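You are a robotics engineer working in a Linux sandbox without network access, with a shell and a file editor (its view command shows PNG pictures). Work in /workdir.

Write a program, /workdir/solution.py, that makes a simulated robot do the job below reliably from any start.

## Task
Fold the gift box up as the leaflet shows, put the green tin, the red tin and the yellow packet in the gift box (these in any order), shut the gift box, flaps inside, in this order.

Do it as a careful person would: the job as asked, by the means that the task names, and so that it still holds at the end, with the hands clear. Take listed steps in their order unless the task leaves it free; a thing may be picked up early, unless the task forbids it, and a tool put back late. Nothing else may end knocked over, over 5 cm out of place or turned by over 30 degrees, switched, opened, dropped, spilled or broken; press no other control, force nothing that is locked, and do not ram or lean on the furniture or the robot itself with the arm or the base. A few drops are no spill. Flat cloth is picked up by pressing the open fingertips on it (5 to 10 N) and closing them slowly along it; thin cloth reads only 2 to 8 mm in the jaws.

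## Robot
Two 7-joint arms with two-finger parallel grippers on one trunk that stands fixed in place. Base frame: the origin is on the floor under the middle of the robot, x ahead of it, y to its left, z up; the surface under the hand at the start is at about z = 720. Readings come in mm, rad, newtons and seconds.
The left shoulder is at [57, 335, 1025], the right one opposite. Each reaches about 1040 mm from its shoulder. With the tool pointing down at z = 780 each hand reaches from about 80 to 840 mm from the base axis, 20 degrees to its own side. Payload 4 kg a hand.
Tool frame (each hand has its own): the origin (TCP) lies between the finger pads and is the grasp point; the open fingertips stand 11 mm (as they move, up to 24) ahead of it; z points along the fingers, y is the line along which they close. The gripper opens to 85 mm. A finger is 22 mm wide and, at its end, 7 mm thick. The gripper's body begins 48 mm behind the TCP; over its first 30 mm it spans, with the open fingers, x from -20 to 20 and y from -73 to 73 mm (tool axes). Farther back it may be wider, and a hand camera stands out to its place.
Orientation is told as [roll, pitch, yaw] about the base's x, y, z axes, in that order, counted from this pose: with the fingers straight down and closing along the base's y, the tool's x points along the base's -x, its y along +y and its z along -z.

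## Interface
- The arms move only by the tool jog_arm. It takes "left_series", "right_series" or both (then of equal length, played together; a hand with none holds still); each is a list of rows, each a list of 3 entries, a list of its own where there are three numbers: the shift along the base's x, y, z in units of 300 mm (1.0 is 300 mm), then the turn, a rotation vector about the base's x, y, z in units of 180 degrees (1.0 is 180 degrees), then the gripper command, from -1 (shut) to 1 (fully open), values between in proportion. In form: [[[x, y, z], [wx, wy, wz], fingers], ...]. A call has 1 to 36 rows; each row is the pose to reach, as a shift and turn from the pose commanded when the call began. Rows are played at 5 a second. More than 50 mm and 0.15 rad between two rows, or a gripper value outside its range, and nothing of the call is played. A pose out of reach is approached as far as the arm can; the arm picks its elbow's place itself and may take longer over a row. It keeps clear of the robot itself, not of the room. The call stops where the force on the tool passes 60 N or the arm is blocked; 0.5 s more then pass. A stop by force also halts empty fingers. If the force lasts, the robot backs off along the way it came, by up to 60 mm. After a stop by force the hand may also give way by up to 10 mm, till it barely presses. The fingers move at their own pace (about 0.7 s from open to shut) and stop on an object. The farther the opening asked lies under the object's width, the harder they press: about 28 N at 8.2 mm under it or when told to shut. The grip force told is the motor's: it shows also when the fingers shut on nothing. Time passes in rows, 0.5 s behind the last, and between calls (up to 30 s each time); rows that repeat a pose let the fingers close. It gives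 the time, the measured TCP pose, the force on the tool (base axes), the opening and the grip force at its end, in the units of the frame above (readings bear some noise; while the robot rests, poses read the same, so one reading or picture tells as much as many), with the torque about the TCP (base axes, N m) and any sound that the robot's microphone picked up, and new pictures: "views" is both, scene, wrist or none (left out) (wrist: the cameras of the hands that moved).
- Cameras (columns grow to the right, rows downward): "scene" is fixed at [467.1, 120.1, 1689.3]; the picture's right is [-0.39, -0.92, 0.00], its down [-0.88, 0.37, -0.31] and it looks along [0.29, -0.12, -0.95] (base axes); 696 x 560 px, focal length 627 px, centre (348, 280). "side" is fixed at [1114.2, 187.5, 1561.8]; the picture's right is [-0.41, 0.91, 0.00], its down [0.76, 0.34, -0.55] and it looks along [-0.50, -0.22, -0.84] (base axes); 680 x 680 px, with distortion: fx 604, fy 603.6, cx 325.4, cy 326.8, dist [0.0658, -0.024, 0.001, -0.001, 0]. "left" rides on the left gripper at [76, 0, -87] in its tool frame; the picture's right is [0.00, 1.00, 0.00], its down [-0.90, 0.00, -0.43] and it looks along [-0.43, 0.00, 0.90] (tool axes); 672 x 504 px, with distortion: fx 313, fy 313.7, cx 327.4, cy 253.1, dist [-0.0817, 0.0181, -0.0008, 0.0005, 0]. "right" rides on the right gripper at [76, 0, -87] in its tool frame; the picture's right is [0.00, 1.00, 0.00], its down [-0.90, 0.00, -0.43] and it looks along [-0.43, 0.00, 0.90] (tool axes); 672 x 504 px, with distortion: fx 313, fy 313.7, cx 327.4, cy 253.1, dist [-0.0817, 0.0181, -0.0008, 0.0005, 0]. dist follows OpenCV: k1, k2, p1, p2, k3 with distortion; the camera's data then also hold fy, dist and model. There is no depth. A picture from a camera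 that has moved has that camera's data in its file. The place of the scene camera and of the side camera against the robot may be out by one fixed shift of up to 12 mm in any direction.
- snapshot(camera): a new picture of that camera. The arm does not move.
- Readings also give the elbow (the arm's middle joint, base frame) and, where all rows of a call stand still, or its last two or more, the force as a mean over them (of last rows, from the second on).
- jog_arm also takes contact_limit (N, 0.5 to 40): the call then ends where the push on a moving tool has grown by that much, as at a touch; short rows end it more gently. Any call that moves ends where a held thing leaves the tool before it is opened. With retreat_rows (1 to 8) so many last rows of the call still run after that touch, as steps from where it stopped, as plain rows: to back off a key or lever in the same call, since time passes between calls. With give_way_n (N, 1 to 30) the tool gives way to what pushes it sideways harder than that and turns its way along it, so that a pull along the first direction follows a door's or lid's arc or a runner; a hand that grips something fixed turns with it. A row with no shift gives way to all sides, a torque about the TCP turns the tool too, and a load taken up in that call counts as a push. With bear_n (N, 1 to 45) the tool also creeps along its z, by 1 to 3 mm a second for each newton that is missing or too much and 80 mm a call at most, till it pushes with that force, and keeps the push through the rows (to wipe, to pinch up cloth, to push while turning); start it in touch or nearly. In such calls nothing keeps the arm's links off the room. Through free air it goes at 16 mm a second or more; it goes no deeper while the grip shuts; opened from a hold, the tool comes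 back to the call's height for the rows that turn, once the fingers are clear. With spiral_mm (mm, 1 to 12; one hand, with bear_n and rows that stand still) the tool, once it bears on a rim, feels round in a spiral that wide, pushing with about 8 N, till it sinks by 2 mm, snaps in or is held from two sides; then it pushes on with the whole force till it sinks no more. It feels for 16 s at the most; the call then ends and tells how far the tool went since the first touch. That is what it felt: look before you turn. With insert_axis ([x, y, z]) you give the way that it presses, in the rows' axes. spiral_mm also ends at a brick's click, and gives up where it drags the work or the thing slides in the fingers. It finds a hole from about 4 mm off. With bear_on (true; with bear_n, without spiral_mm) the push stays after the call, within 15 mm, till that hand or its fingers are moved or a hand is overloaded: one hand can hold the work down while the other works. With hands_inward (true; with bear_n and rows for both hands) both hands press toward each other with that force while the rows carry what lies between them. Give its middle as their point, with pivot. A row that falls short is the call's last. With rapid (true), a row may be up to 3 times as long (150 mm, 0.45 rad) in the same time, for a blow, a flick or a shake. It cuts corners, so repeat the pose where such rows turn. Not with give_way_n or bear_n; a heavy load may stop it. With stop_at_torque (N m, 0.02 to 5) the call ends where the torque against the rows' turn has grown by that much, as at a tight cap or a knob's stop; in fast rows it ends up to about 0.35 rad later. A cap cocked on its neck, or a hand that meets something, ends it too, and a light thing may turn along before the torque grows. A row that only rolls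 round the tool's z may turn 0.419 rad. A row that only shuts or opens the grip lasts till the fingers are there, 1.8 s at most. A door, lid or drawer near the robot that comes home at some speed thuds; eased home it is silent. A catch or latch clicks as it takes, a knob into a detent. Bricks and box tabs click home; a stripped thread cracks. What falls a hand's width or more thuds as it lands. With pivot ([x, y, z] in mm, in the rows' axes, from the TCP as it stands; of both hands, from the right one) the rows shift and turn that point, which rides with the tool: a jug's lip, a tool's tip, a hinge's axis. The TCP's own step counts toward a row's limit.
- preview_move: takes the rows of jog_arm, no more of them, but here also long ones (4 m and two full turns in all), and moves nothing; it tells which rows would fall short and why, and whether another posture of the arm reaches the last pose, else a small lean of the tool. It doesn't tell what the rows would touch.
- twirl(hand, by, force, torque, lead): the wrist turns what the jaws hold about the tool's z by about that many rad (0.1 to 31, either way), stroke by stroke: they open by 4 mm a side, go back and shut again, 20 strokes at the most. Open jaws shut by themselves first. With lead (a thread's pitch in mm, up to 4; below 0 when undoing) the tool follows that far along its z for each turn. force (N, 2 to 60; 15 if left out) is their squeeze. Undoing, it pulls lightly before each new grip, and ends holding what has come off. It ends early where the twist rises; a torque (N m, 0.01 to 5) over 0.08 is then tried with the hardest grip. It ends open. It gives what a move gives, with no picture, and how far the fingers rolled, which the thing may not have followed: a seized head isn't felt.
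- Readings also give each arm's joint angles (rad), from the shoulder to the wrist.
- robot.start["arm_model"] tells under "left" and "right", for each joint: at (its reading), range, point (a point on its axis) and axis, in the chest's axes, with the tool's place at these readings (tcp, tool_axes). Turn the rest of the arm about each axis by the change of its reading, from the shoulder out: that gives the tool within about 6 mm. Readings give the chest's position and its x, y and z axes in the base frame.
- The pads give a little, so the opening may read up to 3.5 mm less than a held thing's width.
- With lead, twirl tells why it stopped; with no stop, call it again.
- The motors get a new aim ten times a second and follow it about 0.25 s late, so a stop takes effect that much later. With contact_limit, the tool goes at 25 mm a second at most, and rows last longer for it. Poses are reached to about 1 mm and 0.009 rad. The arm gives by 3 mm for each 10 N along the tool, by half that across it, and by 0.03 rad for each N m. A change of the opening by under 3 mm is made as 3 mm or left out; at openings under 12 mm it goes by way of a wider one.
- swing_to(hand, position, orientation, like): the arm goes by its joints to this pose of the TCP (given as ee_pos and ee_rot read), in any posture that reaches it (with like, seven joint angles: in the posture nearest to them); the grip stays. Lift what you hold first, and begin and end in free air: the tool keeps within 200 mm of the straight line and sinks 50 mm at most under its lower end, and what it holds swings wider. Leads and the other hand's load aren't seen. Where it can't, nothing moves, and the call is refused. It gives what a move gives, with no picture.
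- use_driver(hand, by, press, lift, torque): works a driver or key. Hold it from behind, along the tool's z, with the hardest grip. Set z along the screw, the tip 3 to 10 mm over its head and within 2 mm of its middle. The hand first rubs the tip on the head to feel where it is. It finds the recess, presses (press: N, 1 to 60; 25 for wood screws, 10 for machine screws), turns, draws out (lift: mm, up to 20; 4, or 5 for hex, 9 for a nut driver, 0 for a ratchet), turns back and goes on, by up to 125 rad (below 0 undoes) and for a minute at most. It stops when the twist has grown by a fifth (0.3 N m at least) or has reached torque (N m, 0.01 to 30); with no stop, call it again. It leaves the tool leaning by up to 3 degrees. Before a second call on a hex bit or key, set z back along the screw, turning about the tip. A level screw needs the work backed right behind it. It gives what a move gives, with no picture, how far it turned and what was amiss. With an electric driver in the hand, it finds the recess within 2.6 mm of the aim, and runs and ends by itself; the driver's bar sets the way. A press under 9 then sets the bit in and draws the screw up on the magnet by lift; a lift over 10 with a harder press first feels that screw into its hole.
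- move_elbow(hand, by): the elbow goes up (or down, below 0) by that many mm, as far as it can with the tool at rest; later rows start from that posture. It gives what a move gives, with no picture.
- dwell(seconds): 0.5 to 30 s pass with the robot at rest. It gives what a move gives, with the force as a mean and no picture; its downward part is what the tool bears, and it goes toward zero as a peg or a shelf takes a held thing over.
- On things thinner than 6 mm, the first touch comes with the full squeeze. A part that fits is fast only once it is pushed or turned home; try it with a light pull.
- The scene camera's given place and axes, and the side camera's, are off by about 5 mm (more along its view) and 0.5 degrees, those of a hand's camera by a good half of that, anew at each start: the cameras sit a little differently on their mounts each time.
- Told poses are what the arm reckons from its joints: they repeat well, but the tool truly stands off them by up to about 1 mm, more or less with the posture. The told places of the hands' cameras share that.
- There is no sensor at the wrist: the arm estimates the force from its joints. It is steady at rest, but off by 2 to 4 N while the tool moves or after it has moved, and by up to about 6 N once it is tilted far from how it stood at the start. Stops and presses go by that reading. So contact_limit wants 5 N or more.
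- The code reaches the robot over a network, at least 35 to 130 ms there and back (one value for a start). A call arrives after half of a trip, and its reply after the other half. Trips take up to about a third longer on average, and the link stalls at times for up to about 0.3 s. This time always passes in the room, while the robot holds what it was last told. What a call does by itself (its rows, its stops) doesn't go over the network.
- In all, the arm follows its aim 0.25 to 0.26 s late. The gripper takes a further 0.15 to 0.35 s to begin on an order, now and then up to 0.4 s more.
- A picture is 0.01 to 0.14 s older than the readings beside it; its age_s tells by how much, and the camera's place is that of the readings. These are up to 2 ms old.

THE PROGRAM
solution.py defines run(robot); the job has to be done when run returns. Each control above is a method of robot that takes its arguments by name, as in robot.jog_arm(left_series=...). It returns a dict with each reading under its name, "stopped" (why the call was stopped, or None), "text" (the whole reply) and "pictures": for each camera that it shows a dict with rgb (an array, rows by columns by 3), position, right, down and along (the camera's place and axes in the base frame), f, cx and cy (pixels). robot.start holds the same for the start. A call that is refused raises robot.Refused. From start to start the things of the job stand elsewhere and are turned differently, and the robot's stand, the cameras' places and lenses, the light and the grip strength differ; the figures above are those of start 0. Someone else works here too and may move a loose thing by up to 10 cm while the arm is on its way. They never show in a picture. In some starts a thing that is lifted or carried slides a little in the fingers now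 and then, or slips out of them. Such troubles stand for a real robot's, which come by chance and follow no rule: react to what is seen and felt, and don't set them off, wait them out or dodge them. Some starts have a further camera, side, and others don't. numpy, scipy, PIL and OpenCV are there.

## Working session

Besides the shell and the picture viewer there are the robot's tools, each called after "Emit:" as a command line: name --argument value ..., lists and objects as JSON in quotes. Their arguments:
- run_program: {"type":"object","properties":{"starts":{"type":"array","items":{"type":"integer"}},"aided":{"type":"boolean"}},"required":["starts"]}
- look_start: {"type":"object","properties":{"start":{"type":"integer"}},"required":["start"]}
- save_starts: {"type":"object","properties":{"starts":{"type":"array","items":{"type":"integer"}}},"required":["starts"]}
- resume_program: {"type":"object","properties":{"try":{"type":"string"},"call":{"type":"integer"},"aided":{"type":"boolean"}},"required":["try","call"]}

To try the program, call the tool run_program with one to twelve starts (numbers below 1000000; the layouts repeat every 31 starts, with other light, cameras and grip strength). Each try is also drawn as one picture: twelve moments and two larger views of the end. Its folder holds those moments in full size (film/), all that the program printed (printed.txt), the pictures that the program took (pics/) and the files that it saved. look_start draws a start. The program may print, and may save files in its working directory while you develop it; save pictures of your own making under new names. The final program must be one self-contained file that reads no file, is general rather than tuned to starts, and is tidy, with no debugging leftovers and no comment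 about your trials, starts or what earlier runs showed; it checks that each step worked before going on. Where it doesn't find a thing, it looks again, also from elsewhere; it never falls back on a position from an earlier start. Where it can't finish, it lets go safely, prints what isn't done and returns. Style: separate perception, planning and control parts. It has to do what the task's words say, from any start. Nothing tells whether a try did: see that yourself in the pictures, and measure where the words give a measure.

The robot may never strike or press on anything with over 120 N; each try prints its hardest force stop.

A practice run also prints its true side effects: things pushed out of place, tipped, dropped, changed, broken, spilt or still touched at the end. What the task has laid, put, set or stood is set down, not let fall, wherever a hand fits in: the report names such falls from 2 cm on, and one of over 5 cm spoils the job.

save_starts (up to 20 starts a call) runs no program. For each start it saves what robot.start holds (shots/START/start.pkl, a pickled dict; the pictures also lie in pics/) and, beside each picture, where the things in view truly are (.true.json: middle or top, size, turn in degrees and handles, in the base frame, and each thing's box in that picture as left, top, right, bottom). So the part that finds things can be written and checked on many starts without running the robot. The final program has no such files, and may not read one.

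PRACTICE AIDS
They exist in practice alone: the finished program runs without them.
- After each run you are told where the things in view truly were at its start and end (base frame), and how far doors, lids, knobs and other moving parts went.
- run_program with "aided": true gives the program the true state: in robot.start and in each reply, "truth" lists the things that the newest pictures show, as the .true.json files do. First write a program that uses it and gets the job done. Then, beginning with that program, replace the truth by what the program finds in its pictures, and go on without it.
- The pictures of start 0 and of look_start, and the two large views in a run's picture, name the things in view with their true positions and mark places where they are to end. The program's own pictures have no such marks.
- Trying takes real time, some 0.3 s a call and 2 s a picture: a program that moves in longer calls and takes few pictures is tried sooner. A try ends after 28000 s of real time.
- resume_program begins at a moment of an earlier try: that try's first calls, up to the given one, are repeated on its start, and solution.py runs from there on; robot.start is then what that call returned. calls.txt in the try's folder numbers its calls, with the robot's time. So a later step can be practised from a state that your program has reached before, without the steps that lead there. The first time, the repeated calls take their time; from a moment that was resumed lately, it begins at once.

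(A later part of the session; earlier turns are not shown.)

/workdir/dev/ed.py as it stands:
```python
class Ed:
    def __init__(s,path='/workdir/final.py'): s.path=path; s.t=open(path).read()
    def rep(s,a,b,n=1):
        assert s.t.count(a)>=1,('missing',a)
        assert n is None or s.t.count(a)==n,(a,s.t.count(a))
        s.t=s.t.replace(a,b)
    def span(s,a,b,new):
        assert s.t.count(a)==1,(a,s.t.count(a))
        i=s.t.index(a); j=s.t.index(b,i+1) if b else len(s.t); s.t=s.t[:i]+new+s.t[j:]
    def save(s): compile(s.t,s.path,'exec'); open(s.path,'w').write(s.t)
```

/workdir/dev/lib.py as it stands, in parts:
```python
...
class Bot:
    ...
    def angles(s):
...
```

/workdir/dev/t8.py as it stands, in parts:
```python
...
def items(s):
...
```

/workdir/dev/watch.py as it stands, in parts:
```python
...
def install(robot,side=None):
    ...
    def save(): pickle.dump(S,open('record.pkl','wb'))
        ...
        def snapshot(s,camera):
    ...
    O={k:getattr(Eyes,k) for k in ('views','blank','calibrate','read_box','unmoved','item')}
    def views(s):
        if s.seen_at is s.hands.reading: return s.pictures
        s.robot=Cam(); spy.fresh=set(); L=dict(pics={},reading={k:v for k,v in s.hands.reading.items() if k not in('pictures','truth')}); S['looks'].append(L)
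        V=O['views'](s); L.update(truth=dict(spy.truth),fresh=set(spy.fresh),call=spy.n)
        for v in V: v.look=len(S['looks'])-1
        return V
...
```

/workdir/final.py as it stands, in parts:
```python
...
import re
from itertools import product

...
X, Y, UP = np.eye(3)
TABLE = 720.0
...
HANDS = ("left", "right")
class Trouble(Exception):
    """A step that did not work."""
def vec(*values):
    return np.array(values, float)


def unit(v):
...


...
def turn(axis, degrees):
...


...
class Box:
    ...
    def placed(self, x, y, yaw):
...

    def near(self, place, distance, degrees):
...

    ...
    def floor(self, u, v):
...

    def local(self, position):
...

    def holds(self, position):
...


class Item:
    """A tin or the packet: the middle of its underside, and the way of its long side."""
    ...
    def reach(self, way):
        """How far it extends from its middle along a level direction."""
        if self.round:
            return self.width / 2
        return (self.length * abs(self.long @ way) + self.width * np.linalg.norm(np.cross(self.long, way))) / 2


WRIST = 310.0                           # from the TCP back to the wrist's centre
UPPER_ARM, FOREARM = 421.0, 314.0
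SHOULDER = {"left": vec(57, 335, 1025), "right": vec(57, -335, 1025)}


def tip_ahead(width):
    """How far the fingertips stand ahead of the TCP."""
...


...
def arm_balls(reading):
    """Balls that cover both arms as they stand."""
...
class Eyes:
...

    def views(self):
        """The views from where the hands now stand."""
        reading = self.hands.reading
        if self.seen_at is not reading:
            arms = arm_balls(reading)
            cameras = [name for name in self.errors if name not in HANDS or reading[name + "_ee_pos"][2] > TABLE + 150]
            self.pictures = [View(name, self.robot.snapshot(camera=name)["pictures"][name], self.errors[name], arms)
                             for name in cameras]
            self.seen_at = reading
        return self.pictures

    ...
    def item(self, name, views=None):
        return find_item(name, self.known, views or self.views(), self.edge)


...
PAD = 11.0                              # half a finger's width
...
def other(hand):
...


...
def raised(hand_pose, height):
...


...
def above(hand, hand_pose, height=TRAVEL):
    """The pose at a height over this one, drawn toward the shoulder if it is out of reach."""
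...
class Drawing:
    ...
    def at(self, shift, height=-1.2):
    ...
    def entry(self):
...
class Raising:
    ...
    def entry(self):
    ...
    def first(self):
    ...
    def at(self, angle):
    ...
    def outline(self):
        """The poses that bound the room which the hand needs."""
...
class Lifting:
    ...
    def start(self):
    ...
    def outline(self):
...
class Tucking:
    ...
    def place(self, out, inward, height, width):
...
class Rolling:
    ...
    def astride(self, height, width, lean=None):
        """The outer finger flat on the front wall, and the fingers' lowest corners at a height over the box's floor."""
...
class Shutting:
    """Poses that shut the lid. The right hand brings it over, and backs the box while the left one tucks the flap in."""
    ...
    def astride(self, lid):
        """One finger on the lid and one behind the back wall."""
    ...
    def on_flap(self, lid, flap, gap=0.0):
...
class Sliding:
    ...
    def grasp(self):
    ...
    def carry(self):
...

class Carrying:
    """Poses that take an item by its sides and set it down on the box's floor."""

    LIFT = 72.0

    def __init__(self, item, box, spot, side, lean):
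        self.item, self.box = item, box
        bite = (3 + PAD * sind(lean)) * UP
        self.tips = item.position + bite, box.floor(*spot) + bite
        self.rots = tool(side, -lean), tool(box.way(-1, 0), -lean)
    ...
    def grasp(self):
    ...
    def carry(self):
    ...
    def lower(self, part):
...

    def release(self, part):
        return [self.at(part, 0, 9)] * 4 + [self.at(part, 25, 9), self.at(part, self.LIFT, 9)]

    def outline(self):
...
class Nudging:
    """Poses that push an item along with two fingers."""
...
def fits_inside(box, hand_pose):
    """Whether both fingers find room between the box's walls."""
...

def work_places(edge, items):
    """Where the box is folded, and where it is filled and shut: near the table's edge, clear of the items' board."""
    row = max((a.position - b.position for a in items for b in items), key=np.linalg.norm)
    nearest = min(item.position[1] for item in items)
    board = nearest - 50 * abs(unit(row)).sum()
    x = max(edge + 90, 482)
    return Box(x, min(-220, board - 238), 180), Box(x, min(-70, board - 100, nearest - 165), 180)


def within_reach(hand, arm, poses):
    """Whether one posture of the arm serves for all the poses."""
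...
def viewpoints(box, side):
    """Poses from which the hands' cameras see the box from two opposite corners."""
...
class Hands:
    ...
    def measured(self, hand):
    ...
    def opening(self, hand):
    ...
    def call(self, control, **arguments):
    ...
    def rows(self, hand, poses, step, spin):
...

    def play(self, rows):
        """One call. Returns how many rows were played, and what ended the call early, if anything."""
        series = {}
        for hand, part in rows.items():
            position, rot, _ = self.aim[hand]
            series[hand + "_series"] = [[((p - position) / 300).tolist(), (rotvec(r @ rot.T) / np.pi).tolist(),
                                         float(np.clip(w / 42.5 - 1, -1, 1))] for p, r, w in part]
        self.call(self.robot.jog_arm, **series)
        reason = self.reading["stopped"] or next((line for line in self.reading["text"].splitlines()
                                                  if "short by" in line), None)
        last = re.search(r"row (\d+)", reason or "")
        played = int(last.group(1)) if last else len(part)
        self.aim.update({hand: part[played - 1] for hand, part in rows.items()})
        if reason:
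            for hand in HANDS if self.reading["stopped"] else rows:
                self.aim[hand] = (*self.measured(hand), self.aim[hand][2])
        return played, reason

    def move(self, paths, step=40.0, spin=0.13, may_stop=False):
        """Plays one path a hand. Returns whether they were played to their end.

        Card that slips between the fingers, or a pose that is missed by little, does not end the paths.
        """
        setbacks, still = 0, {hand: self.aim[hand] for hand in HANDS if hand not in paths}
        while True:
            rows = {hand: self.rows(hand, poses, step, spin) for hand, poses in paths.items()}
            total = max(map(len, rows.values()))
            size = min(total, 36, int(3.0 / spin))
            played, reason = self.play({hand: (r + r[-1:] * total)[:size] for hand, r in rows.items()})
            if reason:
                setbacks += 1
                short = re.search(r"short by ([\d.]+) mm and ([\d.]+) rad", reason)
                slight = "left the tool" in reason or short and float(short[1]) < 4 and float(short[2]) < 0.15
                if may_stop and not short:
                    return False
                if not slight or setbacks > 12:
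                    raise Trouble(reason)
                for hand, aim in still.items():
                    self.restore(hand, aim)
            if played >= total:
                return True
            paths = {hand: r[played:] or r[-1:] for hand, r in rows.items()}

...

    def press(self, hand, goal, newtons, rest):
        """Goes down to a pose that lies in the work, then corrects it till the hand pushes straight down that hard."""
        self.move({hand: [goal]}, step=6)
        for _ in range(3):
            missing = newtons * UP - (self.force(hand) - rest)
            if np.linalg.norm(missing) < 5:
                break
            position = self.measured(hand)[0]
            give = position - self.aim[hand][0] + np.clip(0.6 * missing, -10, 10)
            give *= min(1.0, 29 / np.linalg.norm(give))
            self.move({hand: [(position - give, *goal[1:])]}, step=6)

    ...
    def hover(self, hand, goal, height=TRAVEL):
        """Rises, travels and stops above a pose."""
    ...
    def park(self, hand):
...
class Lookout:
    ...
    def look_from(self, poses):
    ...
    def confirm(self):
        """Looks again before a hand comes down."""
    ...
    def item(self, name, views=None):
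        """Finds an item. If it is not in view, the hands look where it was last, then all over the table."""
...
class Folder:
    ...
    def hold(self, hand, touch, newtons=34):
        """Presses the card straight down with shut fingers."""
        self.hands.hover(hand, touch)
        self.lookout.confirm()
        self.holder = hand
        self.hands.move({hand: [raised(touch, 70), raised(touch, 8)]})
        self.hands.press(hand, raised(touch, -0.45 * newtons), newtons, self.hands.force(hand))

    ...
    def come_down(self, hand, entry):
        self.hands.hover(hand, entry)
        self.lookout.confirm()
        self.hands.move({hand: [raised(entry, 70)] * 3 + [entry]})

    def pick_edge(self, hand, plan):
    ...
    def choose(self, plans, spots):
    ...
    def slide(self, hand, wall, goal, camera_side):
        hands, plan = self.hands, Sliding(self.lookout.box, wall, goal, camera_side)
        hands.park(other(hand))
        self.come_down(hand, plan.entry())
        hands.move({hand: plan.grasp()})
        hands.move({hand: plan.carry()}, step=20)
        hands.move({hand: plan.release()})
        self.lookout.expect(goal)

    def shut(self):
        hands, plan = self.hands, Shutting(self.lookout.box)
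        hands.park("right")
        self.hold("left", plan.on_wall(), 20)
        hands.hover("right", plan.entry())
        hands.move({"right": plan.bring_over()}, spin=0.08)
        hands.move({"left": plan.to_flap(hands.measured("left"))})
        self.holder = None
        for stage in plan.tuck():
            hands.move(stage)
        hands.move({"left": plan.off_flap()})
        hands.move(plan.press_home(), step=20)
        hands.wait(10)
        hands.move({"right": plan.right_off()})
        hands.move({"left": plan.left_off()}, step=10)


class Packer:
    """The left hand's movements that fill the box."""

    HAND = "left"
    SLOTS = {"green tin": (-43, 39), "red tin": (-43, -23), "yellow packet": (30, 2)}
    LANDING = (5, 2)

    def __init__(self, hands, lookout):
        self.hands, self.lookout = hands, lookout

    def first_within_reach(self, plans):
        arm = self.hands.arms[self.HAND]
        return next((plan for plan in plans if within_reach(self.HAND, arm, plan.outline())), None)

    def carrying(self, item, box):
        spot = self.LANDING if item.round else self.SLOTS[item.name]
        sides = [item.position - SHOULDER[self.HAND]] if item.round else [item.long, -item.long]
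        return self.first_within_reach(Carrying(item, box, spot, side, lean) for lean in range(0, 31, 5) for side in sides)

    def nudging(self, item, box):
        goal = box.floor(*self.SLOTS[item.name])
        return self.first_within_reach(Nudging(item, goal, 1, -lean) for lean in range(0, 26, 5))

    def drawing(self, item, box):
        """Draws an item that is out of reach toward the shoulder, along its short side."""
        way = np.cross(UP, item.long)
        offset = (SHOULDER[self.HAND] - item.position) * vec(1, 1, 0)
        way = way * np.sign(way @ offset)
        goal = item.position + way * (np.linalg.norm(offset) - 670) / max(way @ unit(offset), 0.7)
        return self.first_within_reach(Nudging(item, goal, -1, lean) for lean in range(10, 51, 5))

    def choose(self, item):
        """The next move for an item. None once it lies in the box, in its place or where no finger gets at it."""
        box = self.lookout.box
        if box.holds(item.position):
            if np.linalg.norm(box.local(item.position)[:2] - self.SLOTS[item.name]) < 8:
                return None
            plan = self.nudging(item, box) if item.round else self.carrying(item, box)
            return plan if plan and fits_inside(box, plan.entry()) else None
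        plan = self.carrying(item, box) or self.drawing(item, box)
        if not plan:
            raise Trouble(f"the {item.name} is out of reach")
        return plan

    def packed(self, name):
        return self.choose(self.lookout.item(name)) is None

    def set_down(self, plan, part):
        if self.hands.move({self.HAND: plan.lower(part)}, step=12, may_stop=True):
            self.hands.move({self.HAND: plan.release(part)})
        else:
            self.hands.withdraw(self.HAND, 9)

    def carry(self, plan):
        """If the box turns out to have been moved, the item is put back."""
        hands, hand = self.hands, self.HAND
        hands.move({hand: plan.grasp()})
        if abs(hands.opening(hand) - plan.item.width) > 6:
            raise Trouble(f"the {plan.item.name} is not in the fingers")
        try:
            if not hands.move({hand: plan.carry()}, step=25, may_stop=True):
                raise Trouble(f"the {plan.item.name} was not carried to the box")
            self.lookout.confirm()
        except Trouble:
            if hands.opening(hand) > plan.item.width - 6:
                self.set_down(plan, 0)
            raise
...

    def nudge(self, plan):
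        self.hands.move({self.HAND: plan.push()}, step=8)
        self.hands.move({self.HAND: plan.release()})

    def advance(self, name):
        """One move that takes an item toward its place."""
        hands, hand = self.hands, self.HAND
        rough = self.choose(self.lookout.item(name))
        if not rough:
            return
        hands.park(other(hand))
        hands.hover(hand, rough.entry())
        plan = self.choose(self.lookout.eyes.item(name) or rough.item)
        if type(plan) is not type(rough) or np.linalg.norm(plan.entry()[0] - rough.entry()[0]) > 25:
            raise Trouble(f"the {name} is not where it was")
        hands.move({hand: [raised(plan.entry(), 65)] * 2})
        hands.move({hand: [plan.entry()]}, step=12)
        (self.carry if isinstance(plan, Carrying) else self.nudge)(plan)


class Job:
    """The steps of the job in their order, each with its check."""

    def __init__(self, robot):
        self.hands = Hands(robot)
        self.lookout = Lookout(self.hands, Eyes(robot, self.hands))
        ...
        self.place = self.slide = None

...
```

View /workdir/dev/a.png

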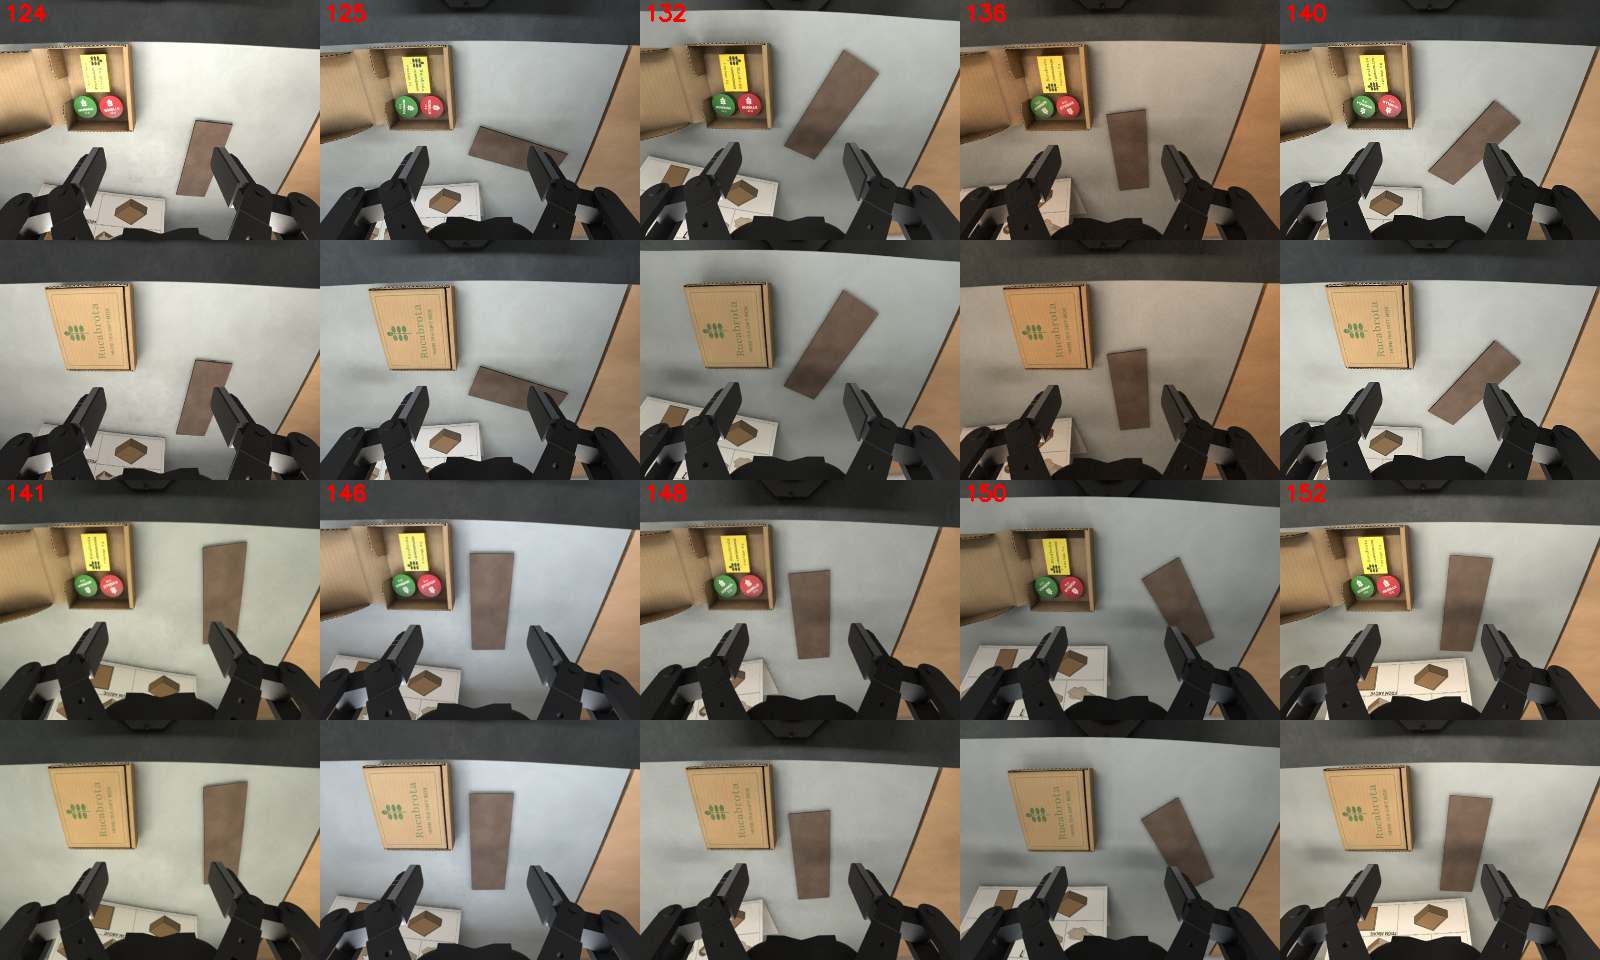

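```bash
cd /workdir; python - <<'E'
import cv2,numpy as np
d='runs/057_start136/pics/'
fs=['479_left','485_left','498_left','504_left','477_scene','483_scene','496_scene','502_scene']
t=[]
for f in fs:
    im=cv2.resize(cv2.imread(d+f+'.png'),(448,336)); cv2.putText(im,f,(4,20),0,.7,(0,0,255),2); t.append(im)
cv2.imwrite('dev/a.png',np.vstack([np.hstack(t[:4]),np.hstack(t[4:])]))
E
sed -n 450,490p runs/057_start136/calls.txt; cat runs/057_start136/pics/485_left.json
```

```text
450 1083.4 s snapshot
451 1083.5 s snapshot
452 1083.6 s snapshot
453 1086.5 s jog_arm
454 1094.8 s swing_to
455 1094.9 s snapshot
456 1095.0 s snapshot
457 1095.1 s snapshot
458 1095.3 s snapshot
459 1097.6 s jog_arm
460 1099.4 s jog_arm
461 1101.7 s jog_arm
462 1103.8 s jog_arm
463 1105.0 s jog_arm
464 1108.5 s jog_arm
465 1115.9 s swing_to
466 1119.1 s jog_arm
467 1120.3 s jog_arm
468 1120.4 s snapshot
469 1120.6 s snapshot
470 1120.7 s snapshot
471 1120.8 s snapshot
472 1124.3 s jog_arm
473 1132.5 s swing_to
474 1132.6 s snapshot
475 1132.7 s snapshot
476 1132.8 s snapshot
477 1133.0 s snapshot
478 1134.5 s jog_arm
479 1136.3 s jog_arm
480 1138.5 s jog_arm
481 1143.6 s jog_arm
482 1143.8 s snapshot
483 1143.9 s snapshot
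484 1144.0 s snapshot
485 1146.8 s jog_arm
486 1148.7 s jog_arm
487 1150.7 s jog_arm
488 1161.7 s swing_to
489 1164.9 s jog_arm
490 1167.1 s jog_arm
{"position": [858.2, 113.1, 1017.2], "right": [-0.2707, -0.9627, -0.0021], "down": [-0.9581, 0.2692, 0.0977], "along": [-0.0935, 0.0284, -0.9953], "f": 313.0, "cx": 327.4, "cy": 253.1, "fy": 313.7, "dist": [-0.0817, 0.0181, -0.0008, 0.0005, 0], "model": "radial", "age_s": 0.05}
```

View /workdir/dev/a.png

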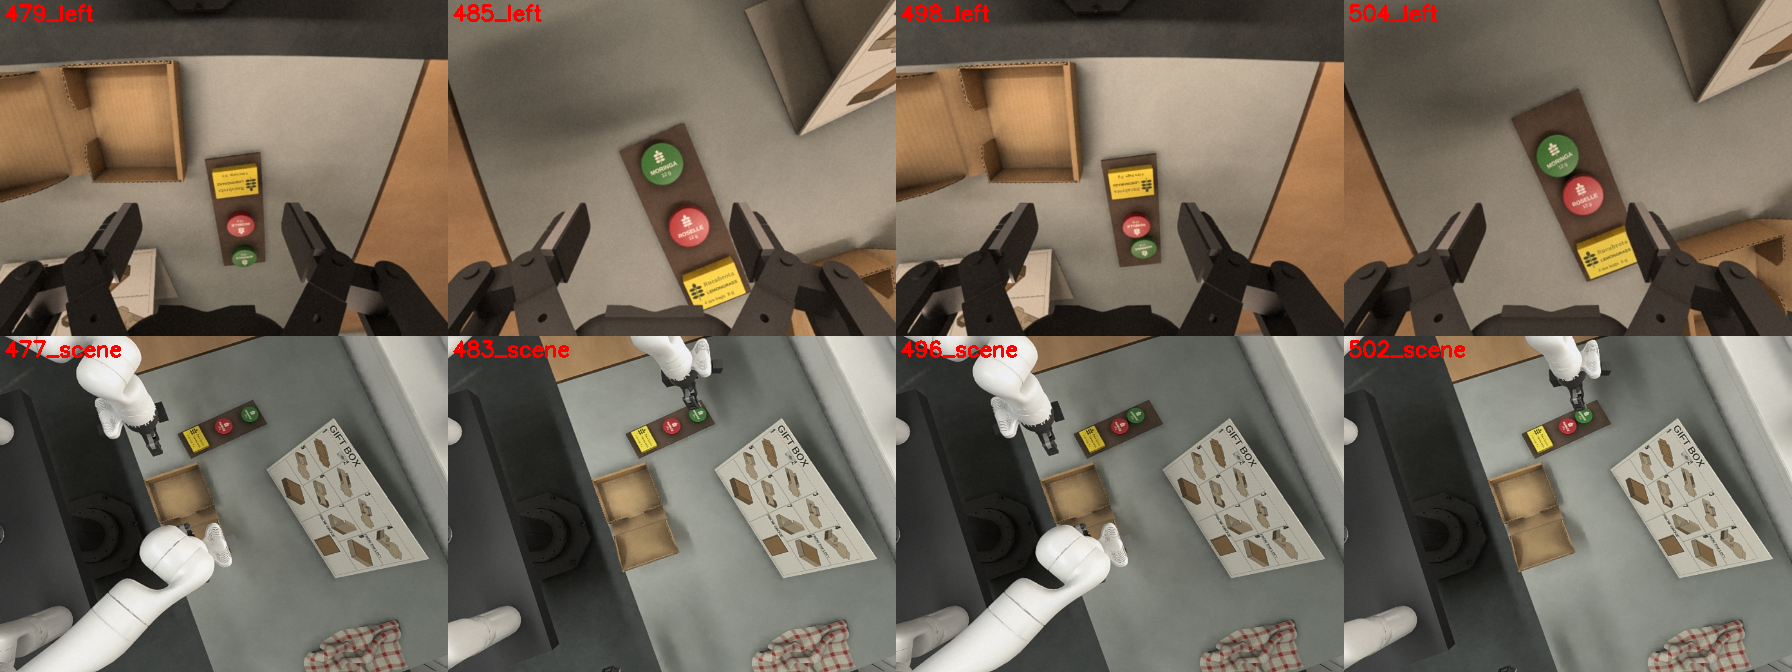

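```bash
cd /workdir; cat > solution.py <<'E'
import numpy as np
def run(robot):
    s=robot.start
    print({k:s[k] for k in s if k.startswith('left')}); print(s['text'][:300])
    r=robot.snapshot(camera='left'); r2=robot.snapshot(camera='scene')
    for t in r['truth']+r2['truth']:
        if 'tin' in t['name']: print(t)
E
```

```text
(no output)
```

Emit:
resume_program --try "057_start136" --call 460 --aided true

```text
start 136: the program ran to its end; ended at 1091 s after 2 calls; force stops 0; side effects: none; picture: runs/058_start136/film.png
truly, at the start (base frame, mm): gift box middle [593.0, -228.0, 721.0], turned 165.0 degrees; green tin middle [837.0, 119.0, 735.0], turned -83.0 degrees; gift box inside top [592.0, -229.0, 723.0], turned 165.0 degrees; red tin middle [743.0, 108.0, 735.0], turned -83.0 degrees; yellow packet middle [644.0, 95.0, 735.0], turned -83.0 degrees; gift box right back ear middle [457.0, -298.0, 721.0], turned to 0.0 degrees (shut 90.0, open 0.0); gift box right side middle [483.0, -199.0, 721.0], turned to -0.0 degrees (shut 90.0, open 0.0); gift box right lid wing middle [442.0, -400.0, 721.0], turned to 0.0 degrees (shut 90.0, open 0.0); gift box back wall middle [567.0, -328.0, 721.0], turned to -0.0 degrees (shut 90.0, open 0.0); gift box lid middle [542.0, -422.0, 721.0], turned to -0.0 degrees (shut 90.0, open 0.0); narrow parts board middle [738.0, 107.0, 723.0], turned -83.0 degrees; gift box right front ear middle [509.0, -100.0, 721.0], turned to -0.0 degrees (shut 90.0, open 0.0); gift box left back ear middle [676.0, -355.0, 721.0], turned to 0.0 degrees (shut 90.0, open 0.0); gift box lid flap middle [518.0, -513.0, 721.0], turned to 0.0 degrees (shut 90.0, open 0.0); gift box front wall middle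 [619.0, -128.0, 721.0], turned to -0.0 degrees (shut 90.0, open 0.0); gift box inner wall middle [634.0, -70.0, 721.0], turned to -0.0 degrees (shut 90.0, open 0.0)
truly, at the end (base frame, mm): gift box middle [533.0, -111.0, 721.0], turned -179.0 degrees; green tin middle [806.0, 118.0, 735.0], turned -80.0 degrees; gift box inside top [533.0, -113.0, 723.0], turned -179.0 degrees; red tin middle [743.0, 108.0, 735.0], turned -83.0 degrees; yellow packet middle [644.0, 95.0, 735.0], turned -83.0 degrees; narrow parts board middle [738.0, 107.0, 723.0], turned -83.0 degrees; gift box left front ear middle [589.0, -36.0, 749.0], turned to 88.0 degrees (shut 90.0, open 0.0); gift box left side middle [621.0, -109.0, 748.0], turned to 87.9 degrees (shut 90.0, open 0.0); gift box wall top middle [530.0, 14.0, 748.0], turned to 53.4 degrees (shut 90.0, open 0.0); gift box inner wall middle [530.0, 0.0, 773.0], turned to 43.8 degrees (shut 90.0, open 0.0); gift box front wall middle [531.0, -11.0, 733.0], turned to 26.1 degrees (shut 90.0, open 0.0); gift box lid flap middle [540.0, -406.0, 722.0], turned to -0.0 degrees (shut 90.0, open 0.0); gift box right lid wing middle [436.0, -318.0, 722.0], turned to 0.4 degrees (shut 90.0, open 0.0); gift box left back ear middle [593.0, -184.0, 749.0], turned to 88.7 degrees (shut 90.0, open 0.0); gift box lid middle [538.0, -313.0, 722.0], turned to 0.0 degrees (shut 90.0, open 0.0); gift box right front ear middle [474.0, -39.0, 748.0], turned to 88.1 degrees (shut 90.0, open 0.0)
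truly, parts that move: gift box right back ear turns from 90 (shut) to 0 (open) degrees: 0 at the start, -45.2 to 150.3 on the way, 88.5 at the end; gift box right side turns from 90 (shut) to 0 (open) degrees: -0 at the start, -0 to 150.9 on the way, 89.8 at the end; gift box right lid wing turns from 90 (shut) to 0 (open) degrees: 0 at the start, -0.1 to 0.4 on the way, 0.4 at the end; gift box back wall turns from 90 (shut) to 0 (open) degrees: -0 at the start, -0.8 to 2.7 on the way, -0 at the end; gift box lid turns from 90 (shut) to 0 (open) degrees: -0 at the start, -0.3 to 0.5 on the way, 0 at the end; gift box right front ear turns from 90 (shut) to 0 (open) degrees: -0 at the start, -45.2 to 149.8 on the way, 88.1 at the end; gift box left back ear turns from 90 (shut) to 0 (open) degrees: 0 at the start, -27.9 to 149 on the way, 88.7 at the end; gift box lid flap turns from 90 (shut) to 0 (open) degrees: 0 at the start, 0 to 0.1 on the way, -0 at the end
{'left_ee_pos': [835.1, 121.7, 746.0], 'left_ee_rot': [0.002, 0.348, 2.871], 'left_contact_force': [1.5, -1.1, 1.8], 'left_moment': [0.08, 0.45, -0.03], 'left_width': 78.0, 'left_grasp_force': 0.0, 'left_joint angles': [0.098, 1.351, -0.663, 0.632, 0.764, 0.951, -0.255], 'left_elbow': [468.1, 297.1, 1121.2], "left joints allow a turn about the tool's z of": [3.316, -2.967]}
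time_s: 1090.9
left_ee_pos: [835.1, 121.7, 746.0]
left_ee_rot: [0.002, 0.348, 2.871]
left_contact_force: [1.5, -1.1, 1.8]
left_moment: [0.08, 0.45, -0.03]
left_width: 78.0
left_grasp_force: 0.0
left_joint angles: [0.098, 1.351, -0.663, 0.632, 0.764, 0.951, -0.255]
left_elbow: [468.1, 297.1, 1121.2]

{'name': 'green tin', 'centre': [806.0, 118.0, 735.0], 'size': [56.0, 56.0, 18.0], 'yaw': -80.0, 'tilt': 0, 'foot_top_z': [726.0, 744.0]}
{'name': 'red tin', 'centre': [743.0, 108.0, 735.0], 'size': [56.0, 56.0, 18.0], 'yaw': -83.0, 'tilt': 0, 'foot_top_z': [726.0, 744.0]}
{'name': 'green tin', 'centre': [806.0, 118.0, 735.0], 'size': [56.0, 56.0, 18.0], 'yaw': -80.0, 'tilt': 0, 'foot_top_z': [726.0, 744.0]}
{'name': 'red tin', 'centre': [743.0, 108.0, 735.0], 'size': [56.0, 56.0, 18.0], 'yaw': -83.0, 'tilt': 0, 'foot_top_z': [726.0, 744.0]}
```

```bash
cd /workdir; cp final.py dev/final_057.py; grep -h -A8 "TRY slide" runs/056_*/log.txt | grep -o "w=[0-9.]*/[23][0-9]" | sort | uniq -c; python - <<'E'
import sys; sys.path.insert(0,'dev')
from ed import Ed
e=Ed()
e.rep('''    def views(self):
        """The views from where the hands now stand."""
        reading = self.hands.reading
        if self.seen_at is not reading:
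            arms = arm_balls(reading)
            cameras = [name for name in self.errors if name not in HANDS or reading[name + "_ee_pos"][2] > TABLE + 150]
''','''    def views(self, lowest=150):
        """The views from where the hands now stand. A hand too low over the table gives none."""
        reading = self.hands.reading
        if self.seen_at is not reading:
            arms = arm_balls(reading)
            cameras = [name for name in self.errors if name not in HANDS or reading[name + "_ee_pos"][2] > TABLE + lowest]
''')
e.rep("views or self.views(), self.edge)","views or self.views(50), self.edge)")
e.rep('''    def play(self, rows):''','''    def play(self, rows, **limits):''')
e.rep("self.call(self.robot.jog_arm, **series)","self.call(self.robot.jog_arm, **series, **limits)")
e.rep("def move(self, paths, step=40.0, spin=0.13, may_stop=False):","def move(self, paths, step=40.0, spin=0.13, may_stop=False, **limits):")
e.rep("for hand, r in rows.items()})\n            if reason:","for hand, r in rows.items()}, **limits)\n            if reason:")
e.rep('''    def press(self, hand, goal, newtons, rest):''','''    def near(self, hand, goal):
        """Comes down to a little above a pose, and gives the fingers time to open."""
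        self.move({hand: [raised(goal, 70)] * 3})

    def feel_down(self, hand, goal):
        """Goes the last of the way slowly, and gives up if the fingers meet anything."""
        self.move({hand: [goal]}, step=10, contact_limit=15)

    def press(self, hand, goal, newtons, rest):''')
e.rep('''        self.hands.move({hand: [raised(touch, 70), raised(touch, 8)]})
''','''        self.hands.near(hand, touch)
        self.hands.feel_down(hand, raised(touch, 8))
''')
e.rep('''        self.hands.move({hand: [raised(entry, 70)] * 3 + [entry]})
''','''        self.hands.near(hand, entry)
        self.hands.feel_down(hand, entry)
''')
e.rep('''        hands.move({hand: plan.grasp()})
        hands.move({hand: plan.carry()}, step=20)
''','''        hands.move({hand: plan.grasp()})
        if not 1 < hands.opening(hand) < 15:
            raise Trouble("the wall is not in the fingers")
        hands.move({hand: plan.carry()}, step=20)
''')
e.rep('''        hands.hover("right", plan.entry())
''','''        hands.hover("right", plan.entry())
        self.lookout.confirm()
''')
e.span('''    def advance(self, name):''','''class Job:''','''    def checked(self, plan):
        """The plan, corrected by a new look at its item."""
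        new = self.choose(self.lookout.eyes.item(plan.item.name) or plan.item)
        if type(new) is not type(plan) or np.linalg.norm(new.entry()[0] - plan.entry()[0]) > 20:
            raise Trouble(f"the {plan.item.name} is not where it was")
        return new

    def advance(self, name):
        """One move that takes an item toward its place."""
        hands, hand = self.hands, self.HAND
        plan = self.choose(self.lookout.item(name))
        if not plan:
            return
        hands.park(other(hand))
        hands.hover(hand, plan.entry())
        plan = self.checked(plan)
        hands.near(hand, plan.entry())
        plan = self.checked(plan)
        hands.move({hand: [raised(plan.entry(), 62)]})
        hands.feel_down(hand, plan.entry())
        (self.carry if isinstance(plan, Carrying) else self.nudge)(plan)


''')
e.save()
w=Ed('/workdir/dev/watch.py')
w.rep("def views(s):","def views(s,*aa):"); w.rep("V=O['views'](s);","V=O['views'](s,*aa);"); w.save()
E
```

```text
      1 w=2.7/39
      1 w=2.8/22
      1 w=2.8/23
      1 w=2.8/30
      1 w=2.8/31
      2 w=2.8/33
      2 w=2.9/21
      4 w=2.9/31
      2 w=2.9/32
      2 w=9.5/24
      1 w=9.6/20
      1 w=9.6/21
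      2 w=9.6/22
      2 w=9.6/25
      1 w=9.6/26
      1 w=9.6/27
      1 w=9.6/35
      3 w=9.6/36
      1 w=9.7/25
      1 w=9.7/26
      2 w=9.7/37
```

```bash
cd /workdir; python - <<'E'
import sys; sys.path.insert(0,'dev')
from ed import Ed
e=Ed()
e.rep("from itertools import product","from itertools import chain, product")
e.rep('''        return (self.length * abs(self.long @ way) + self.width * np.linalg.norm(np.cross(self.long, way))) / 2
''','''        return (self.length * abs(self.long @ way) + self.width * np.linalg.norm(np.cross(self.long, way))) / 2

    def gap(self, point):
        """How far a point lies beside it."""
        along, across, _ = abs((point - self.position) @ turn(UP, self.yaw))
        return np.hypot(along, across) - self.width / 2 if self.round else max(along - self.length / 2, across - self.width / 2)
''')
e.rep('''    def release(self, part):
        return [self.at(part, 0, 9)] * 4 + [self.at(part, 25, 9), self.at(part, self.LIFT, 9)]
''','''    def height(self, position):
        """How high the item is carried with the hand at this position."""
        return position[2] - self.at(1, 0, 0)[0][2]

    def release(self, part, height):
        return [self.at(part, height, 9)] * 4 + [self.at(part, height + 25, 9), self.at(part, self.LIFT, 9)]
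''')
e.rep('''def work_places(edge, items):''','''def fits_between(items, hand_pose):
    """Whether both fingers come down clear of these items."""
    position, rot, width = hand_pose
    corners = [position + rot @ vec(x, side * (width / 2 + y), tip_ahead(width) - z)
               for x, side, y, z in product((-PAD, 0, PAD), (1, -1), (0, 13), (0, 15))]
    return all(item.gap(corner) > 2 for item in items for corner in corners)


def moves_for(item, box, hand):
    """The moves that would take an item toward its place in the box, the best first."""
    slot, offset = SLOTS[item.name], (SHOULDER[hand] - item.position) * vec(1, 1, 0)
    if item.round:
        spot, way = LANDING, unit(offset)
        grips = [(turn(UP, angle) @ -way, lean) for angle in (0, 25, -25, 50, -50, 75, -75) for lean in range(0, 31, 5)]
    else:
        spot, way = slot, np.cross(UP, item.long) * np.sign(np.cross(UP, item.long) @ offset)
        grips = [(side, lean) for lean in range(0, 31, 5) for side in (item.long, -item.long)]
    carries = (Carrying(item, box, spot, *grip) for grip in grips)
    if box.holds(item.position):
        nudges = (Nudging(item, box.floor(*slot), 1, -lean) for lean in range(0, 26, 5) if item.round)
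        return (plan for plan in chain(nudges, carries) if fits_inside(box, plan.entry()))
    nearer = item.position + way * max(np.linalg.norm(offset) - 670, 25) / max(way @ unit(offset), 0.7)
    return chain(carries, (Nudging(item, nearer, -1, lean) for lean in range(10, 51, 5)))


def work_places(edge, items):''')
e.rep('''class Carrying:
''','''SLOTS = {"green tin": (-43, 39), "red tin": (-43, -23), "yellow packet": (30, 2)}
LANDING = (5, 2)                        # a tin is set down where the fingers have room, then pushed to its slot


class Carrying:
''')
e.span('''class Packer:''','''    def nudge(self, plan):''','''class Packer:
    """The left hand's movements that fill the box."""

    HAND = "left"

    def __init__(self, hands, lookout):
        self.hands, self.lookout = hands, lookout
        self.shifts = dict.fromkeys(SLOTS, 0)

    def choose(self, item):
        """The next move for an item. None once it lies in the box, in its slot or as near to it as it can be got."""
        box, arm = self.lookout.box, self.hands.arms[self.HAND]
        inside = box.holds(item.position)
        if inside and (np.linalg.norm(box.local(item.position)[:2] - SLOTS[item.name]) < 8 or self.shifts[item.name] > 3):
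            return None
        others = [seen for name in SLOTS if name != item.name for seen in [self.lookout.eyes.item(name)] if seen]
        for plan in moves_for(item, box, self.HAND):
            if fits_between(others, plan.entry()) and within_reach(self.HAND, arm, plan.outline()):
                return plan
        if not inside:
            raise Trouble(f"the {item.name} is out of reach")
        return None

    def packed(self, name):
        item = self.lookout.item(name)
        inside = self.lookout.box.holds(item.position)
        self.shifts[name] += inside
        return inside and self.choose(item) is None

    def holding(self, item):
        return abs(self.hands.opening(self.HAND) - item.width) < 6

    def set_down(self, plan, part):
        """Lowers the item till it rests on the floor or on another item, and only then lets go."""
        hands, hand = self.hands, self.HAND
        hands.move({hand: plan.lower(part)}, step=12, may_stop=True, contact_limit=15)
        height = hands.measured(hand)[0][2] - plan.at(part, 0, 0)[0][2]
        if height > Item.HEIGHT + 7:
            raise Trouble(f"the {plan.item.name} does not come down")
        hands.move({hand: plan.release(part, max(height, 0))})

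    def carry(self, plan):
        """An item that cannot be set down in the box is put back."""
        hands, hand = self.hands, self.HAND
        hands.move({hand: plan.grasp()})
        if not self.holding(plan.item):
            raise Trouble(f"the {plan.item.name} is not in the fingers")
        try:
            if not hands.move({hand: plan.carry()}, step=25, may_stop=True) or not self.holding(plan.item):
                raise Trouble(f"the {plan.item.name} was not carried to the box")
            self.lookout.confirm()
            self.set_down(plan, 1)
        except Trouble:
            if self.holding(plan.item):
                hands.move({hand: [above(hand, hands.aim[hand], plan.at(0, plan.LIFT, 0)[0][2])]})
                self.set_down(plan, 0)
            raise

''')
e.rep('''    def height(self, position):
        """How high the item is carried with the hand at this position."""
        return position[2] - self.at(1, 0, 0)[0][2]

''','')
e.save()
E
sed -n '/^class Packer/,/^class Job/p' final.py | tail -36
```

```text
            self.lookout.confirm()
            self.set_down(plan, 1)
        except Trouble:
            if self.holding(plan.item):
                hands.move({hand: [above(hand, hands.aim[hand], plan.at(0, plan.LIFT, 0)[0][2])]})
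                self.set_down(plan, 0)
            raise

    def nudge(self, plan):
        self.hands.move({self.HAND: plan.push()}, step=8)
        self.hands.move({self.HAND: plan.release()})

    def checked(self, plan):
        """The plan, corrected by a new look at its item."""
        new = self.choose(self.lookout.eyes.item(plan.item.name) or plan.item)
        if type(new) is not type(plan) or np.linalg.norm(new.entry()[0] - plan.entry()[0]) > 20:
            raise Trouble(f"the {plan.item.name} is not where it was")
        return new

    def advance(self, name):
        """One move that takes an item toward its place."""
        hands, hand = self.hands, self.HAND
        plan = self.choose(self.lookout.item(name))
        if not plan:
            return
        hands.park(other(hand))
        hands.hover(hand, plan.entry())
        plan = self.checked(plan)
        hands.near(hand, plan.entry())
        plan = self.checked(plan)
        hands.move({hand: [raised(plan.entry(), 62)]})
        hands.feel_down(hand, plan.entry())
        (self.carry if isinstance(plan, Carrying) else self.nudge)(plan)


class Job:
```

```bash
cd /workdir; cat > dev/faults.py <<'E'
"""Practice only: runs final.py with one set of mishaps brought about on purpose."""
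import sys,traceback; sys.path.insert(0,'/workdir'); sys.path.insert(0,'/workdir/dev')
import numpy as np, final, watch
from final import *
def drop(name,index):
    O=Carrying.carry; C=Packer.carry; S=dict(armed=False,done=False)
    def carry(s):
        p=O(s)
        if S['armed']:
            S.update(armed=False,done=True); print('FAULT drop',name,index)
            return p[:index+1]+[(*p[index][:2],75)]*5+p[index:index+1]*4
        return p
    def pcarry(s,plan):
        S['armed']=plan.item.name==name and not S['done']; C(s,plan)
    Carrying.carry=carry; Packer.carry=pcarry
def lid(kind):
    T=Shutting.tuck; F=Shutting.off_flap; S=dict(n=0)
    def tuck(s):
        S['n']+=1
        if S['n']>1: return T(s)
        print('FAULT lid',kind)
        if kind=='abort': raise Trouble('injected')
        return [{'left':[s.on_flap(50,s.box.angles['flap'],70)]}]+[{'right':[s.astride(l)]*3} for l in (55,62,70,78)]
    Shutting.tuck=tuck
    Shutting.off_flap=lambda s: F(s) if S['n']>1 else F(s)[-1:]
def before(what,f):
    A=Job.achieve; S=dict(done=False)
    def achieve(s,w,*a):
        if w==what and not S['done']: S['done']=True; print('FAULT before',w); f(s)
        A(s,w,*a)
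    Job.achieve=achieve
def belief(dx,dy,da,blind):
    def f(job):
        b=job.lookout.box; job.lookout.eyes.known=b.placed(b.x+dx,b.y+dy,b.yaw+da)
        if blind:
            C=job.lookout.confirm
            def once(): job.lookout.confirm=C
            job.lookout.confirm=once
    return f
def shove(dx,dy,da,blind):
    def f(job):
        b=job.lookout.box; job.slide(b.placed(b.x+dx,b.y+dy,b.yaw+da)); job.lookout.look_from(viewpoints(b,1)); job.lookout.eyes.known=b
        belief(0,0,0,blind)(job)
    return f
SETS={}
def run(robot):
    spy=watch.install(robot)
    t={x['name']:x for x in robot.start['truth']}['gift box']['centre']
    key=min(SETS,key=lambda k:np.hypot(k[0]-t[0],k[1]-t[1]))
    SETS[key]()
    try: final.run(spy)
    except Exception: print(traceback.format_exc()[-700:])
E
cat > solution.py <<'E'
import sys; sys.path.insert(0,'/workdir/dev')
from faults import *
SETS.update({
 (633,-45): lambda:(before('fold the near side',belief(-60,-60,12,True)),drop('green tin',6),lid('notuck')),
 (611,-228): lambda:(before('fold the far front ear',shove(60,-60,20,True)),drop('red tin',4),lid('abort')),
 (500,-244): lambda:(before('slide the box',belief(45,30,10,True)),drop('yellow packet',6)),
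 (593,-228): lambda:(before('fold the near wing',shove(70,-50,-20,False)),),
 (638,-196): lambda:(before('put the red tin in',shove(50,-70,15,False)),drop('yellow packet',3)),
 (641,-48): lambda:(drop('red tin',6),before('shut the lid',shove(30,-80,-15,True))),
})
E
python -c "import solution"
```

```text
(no output)
```

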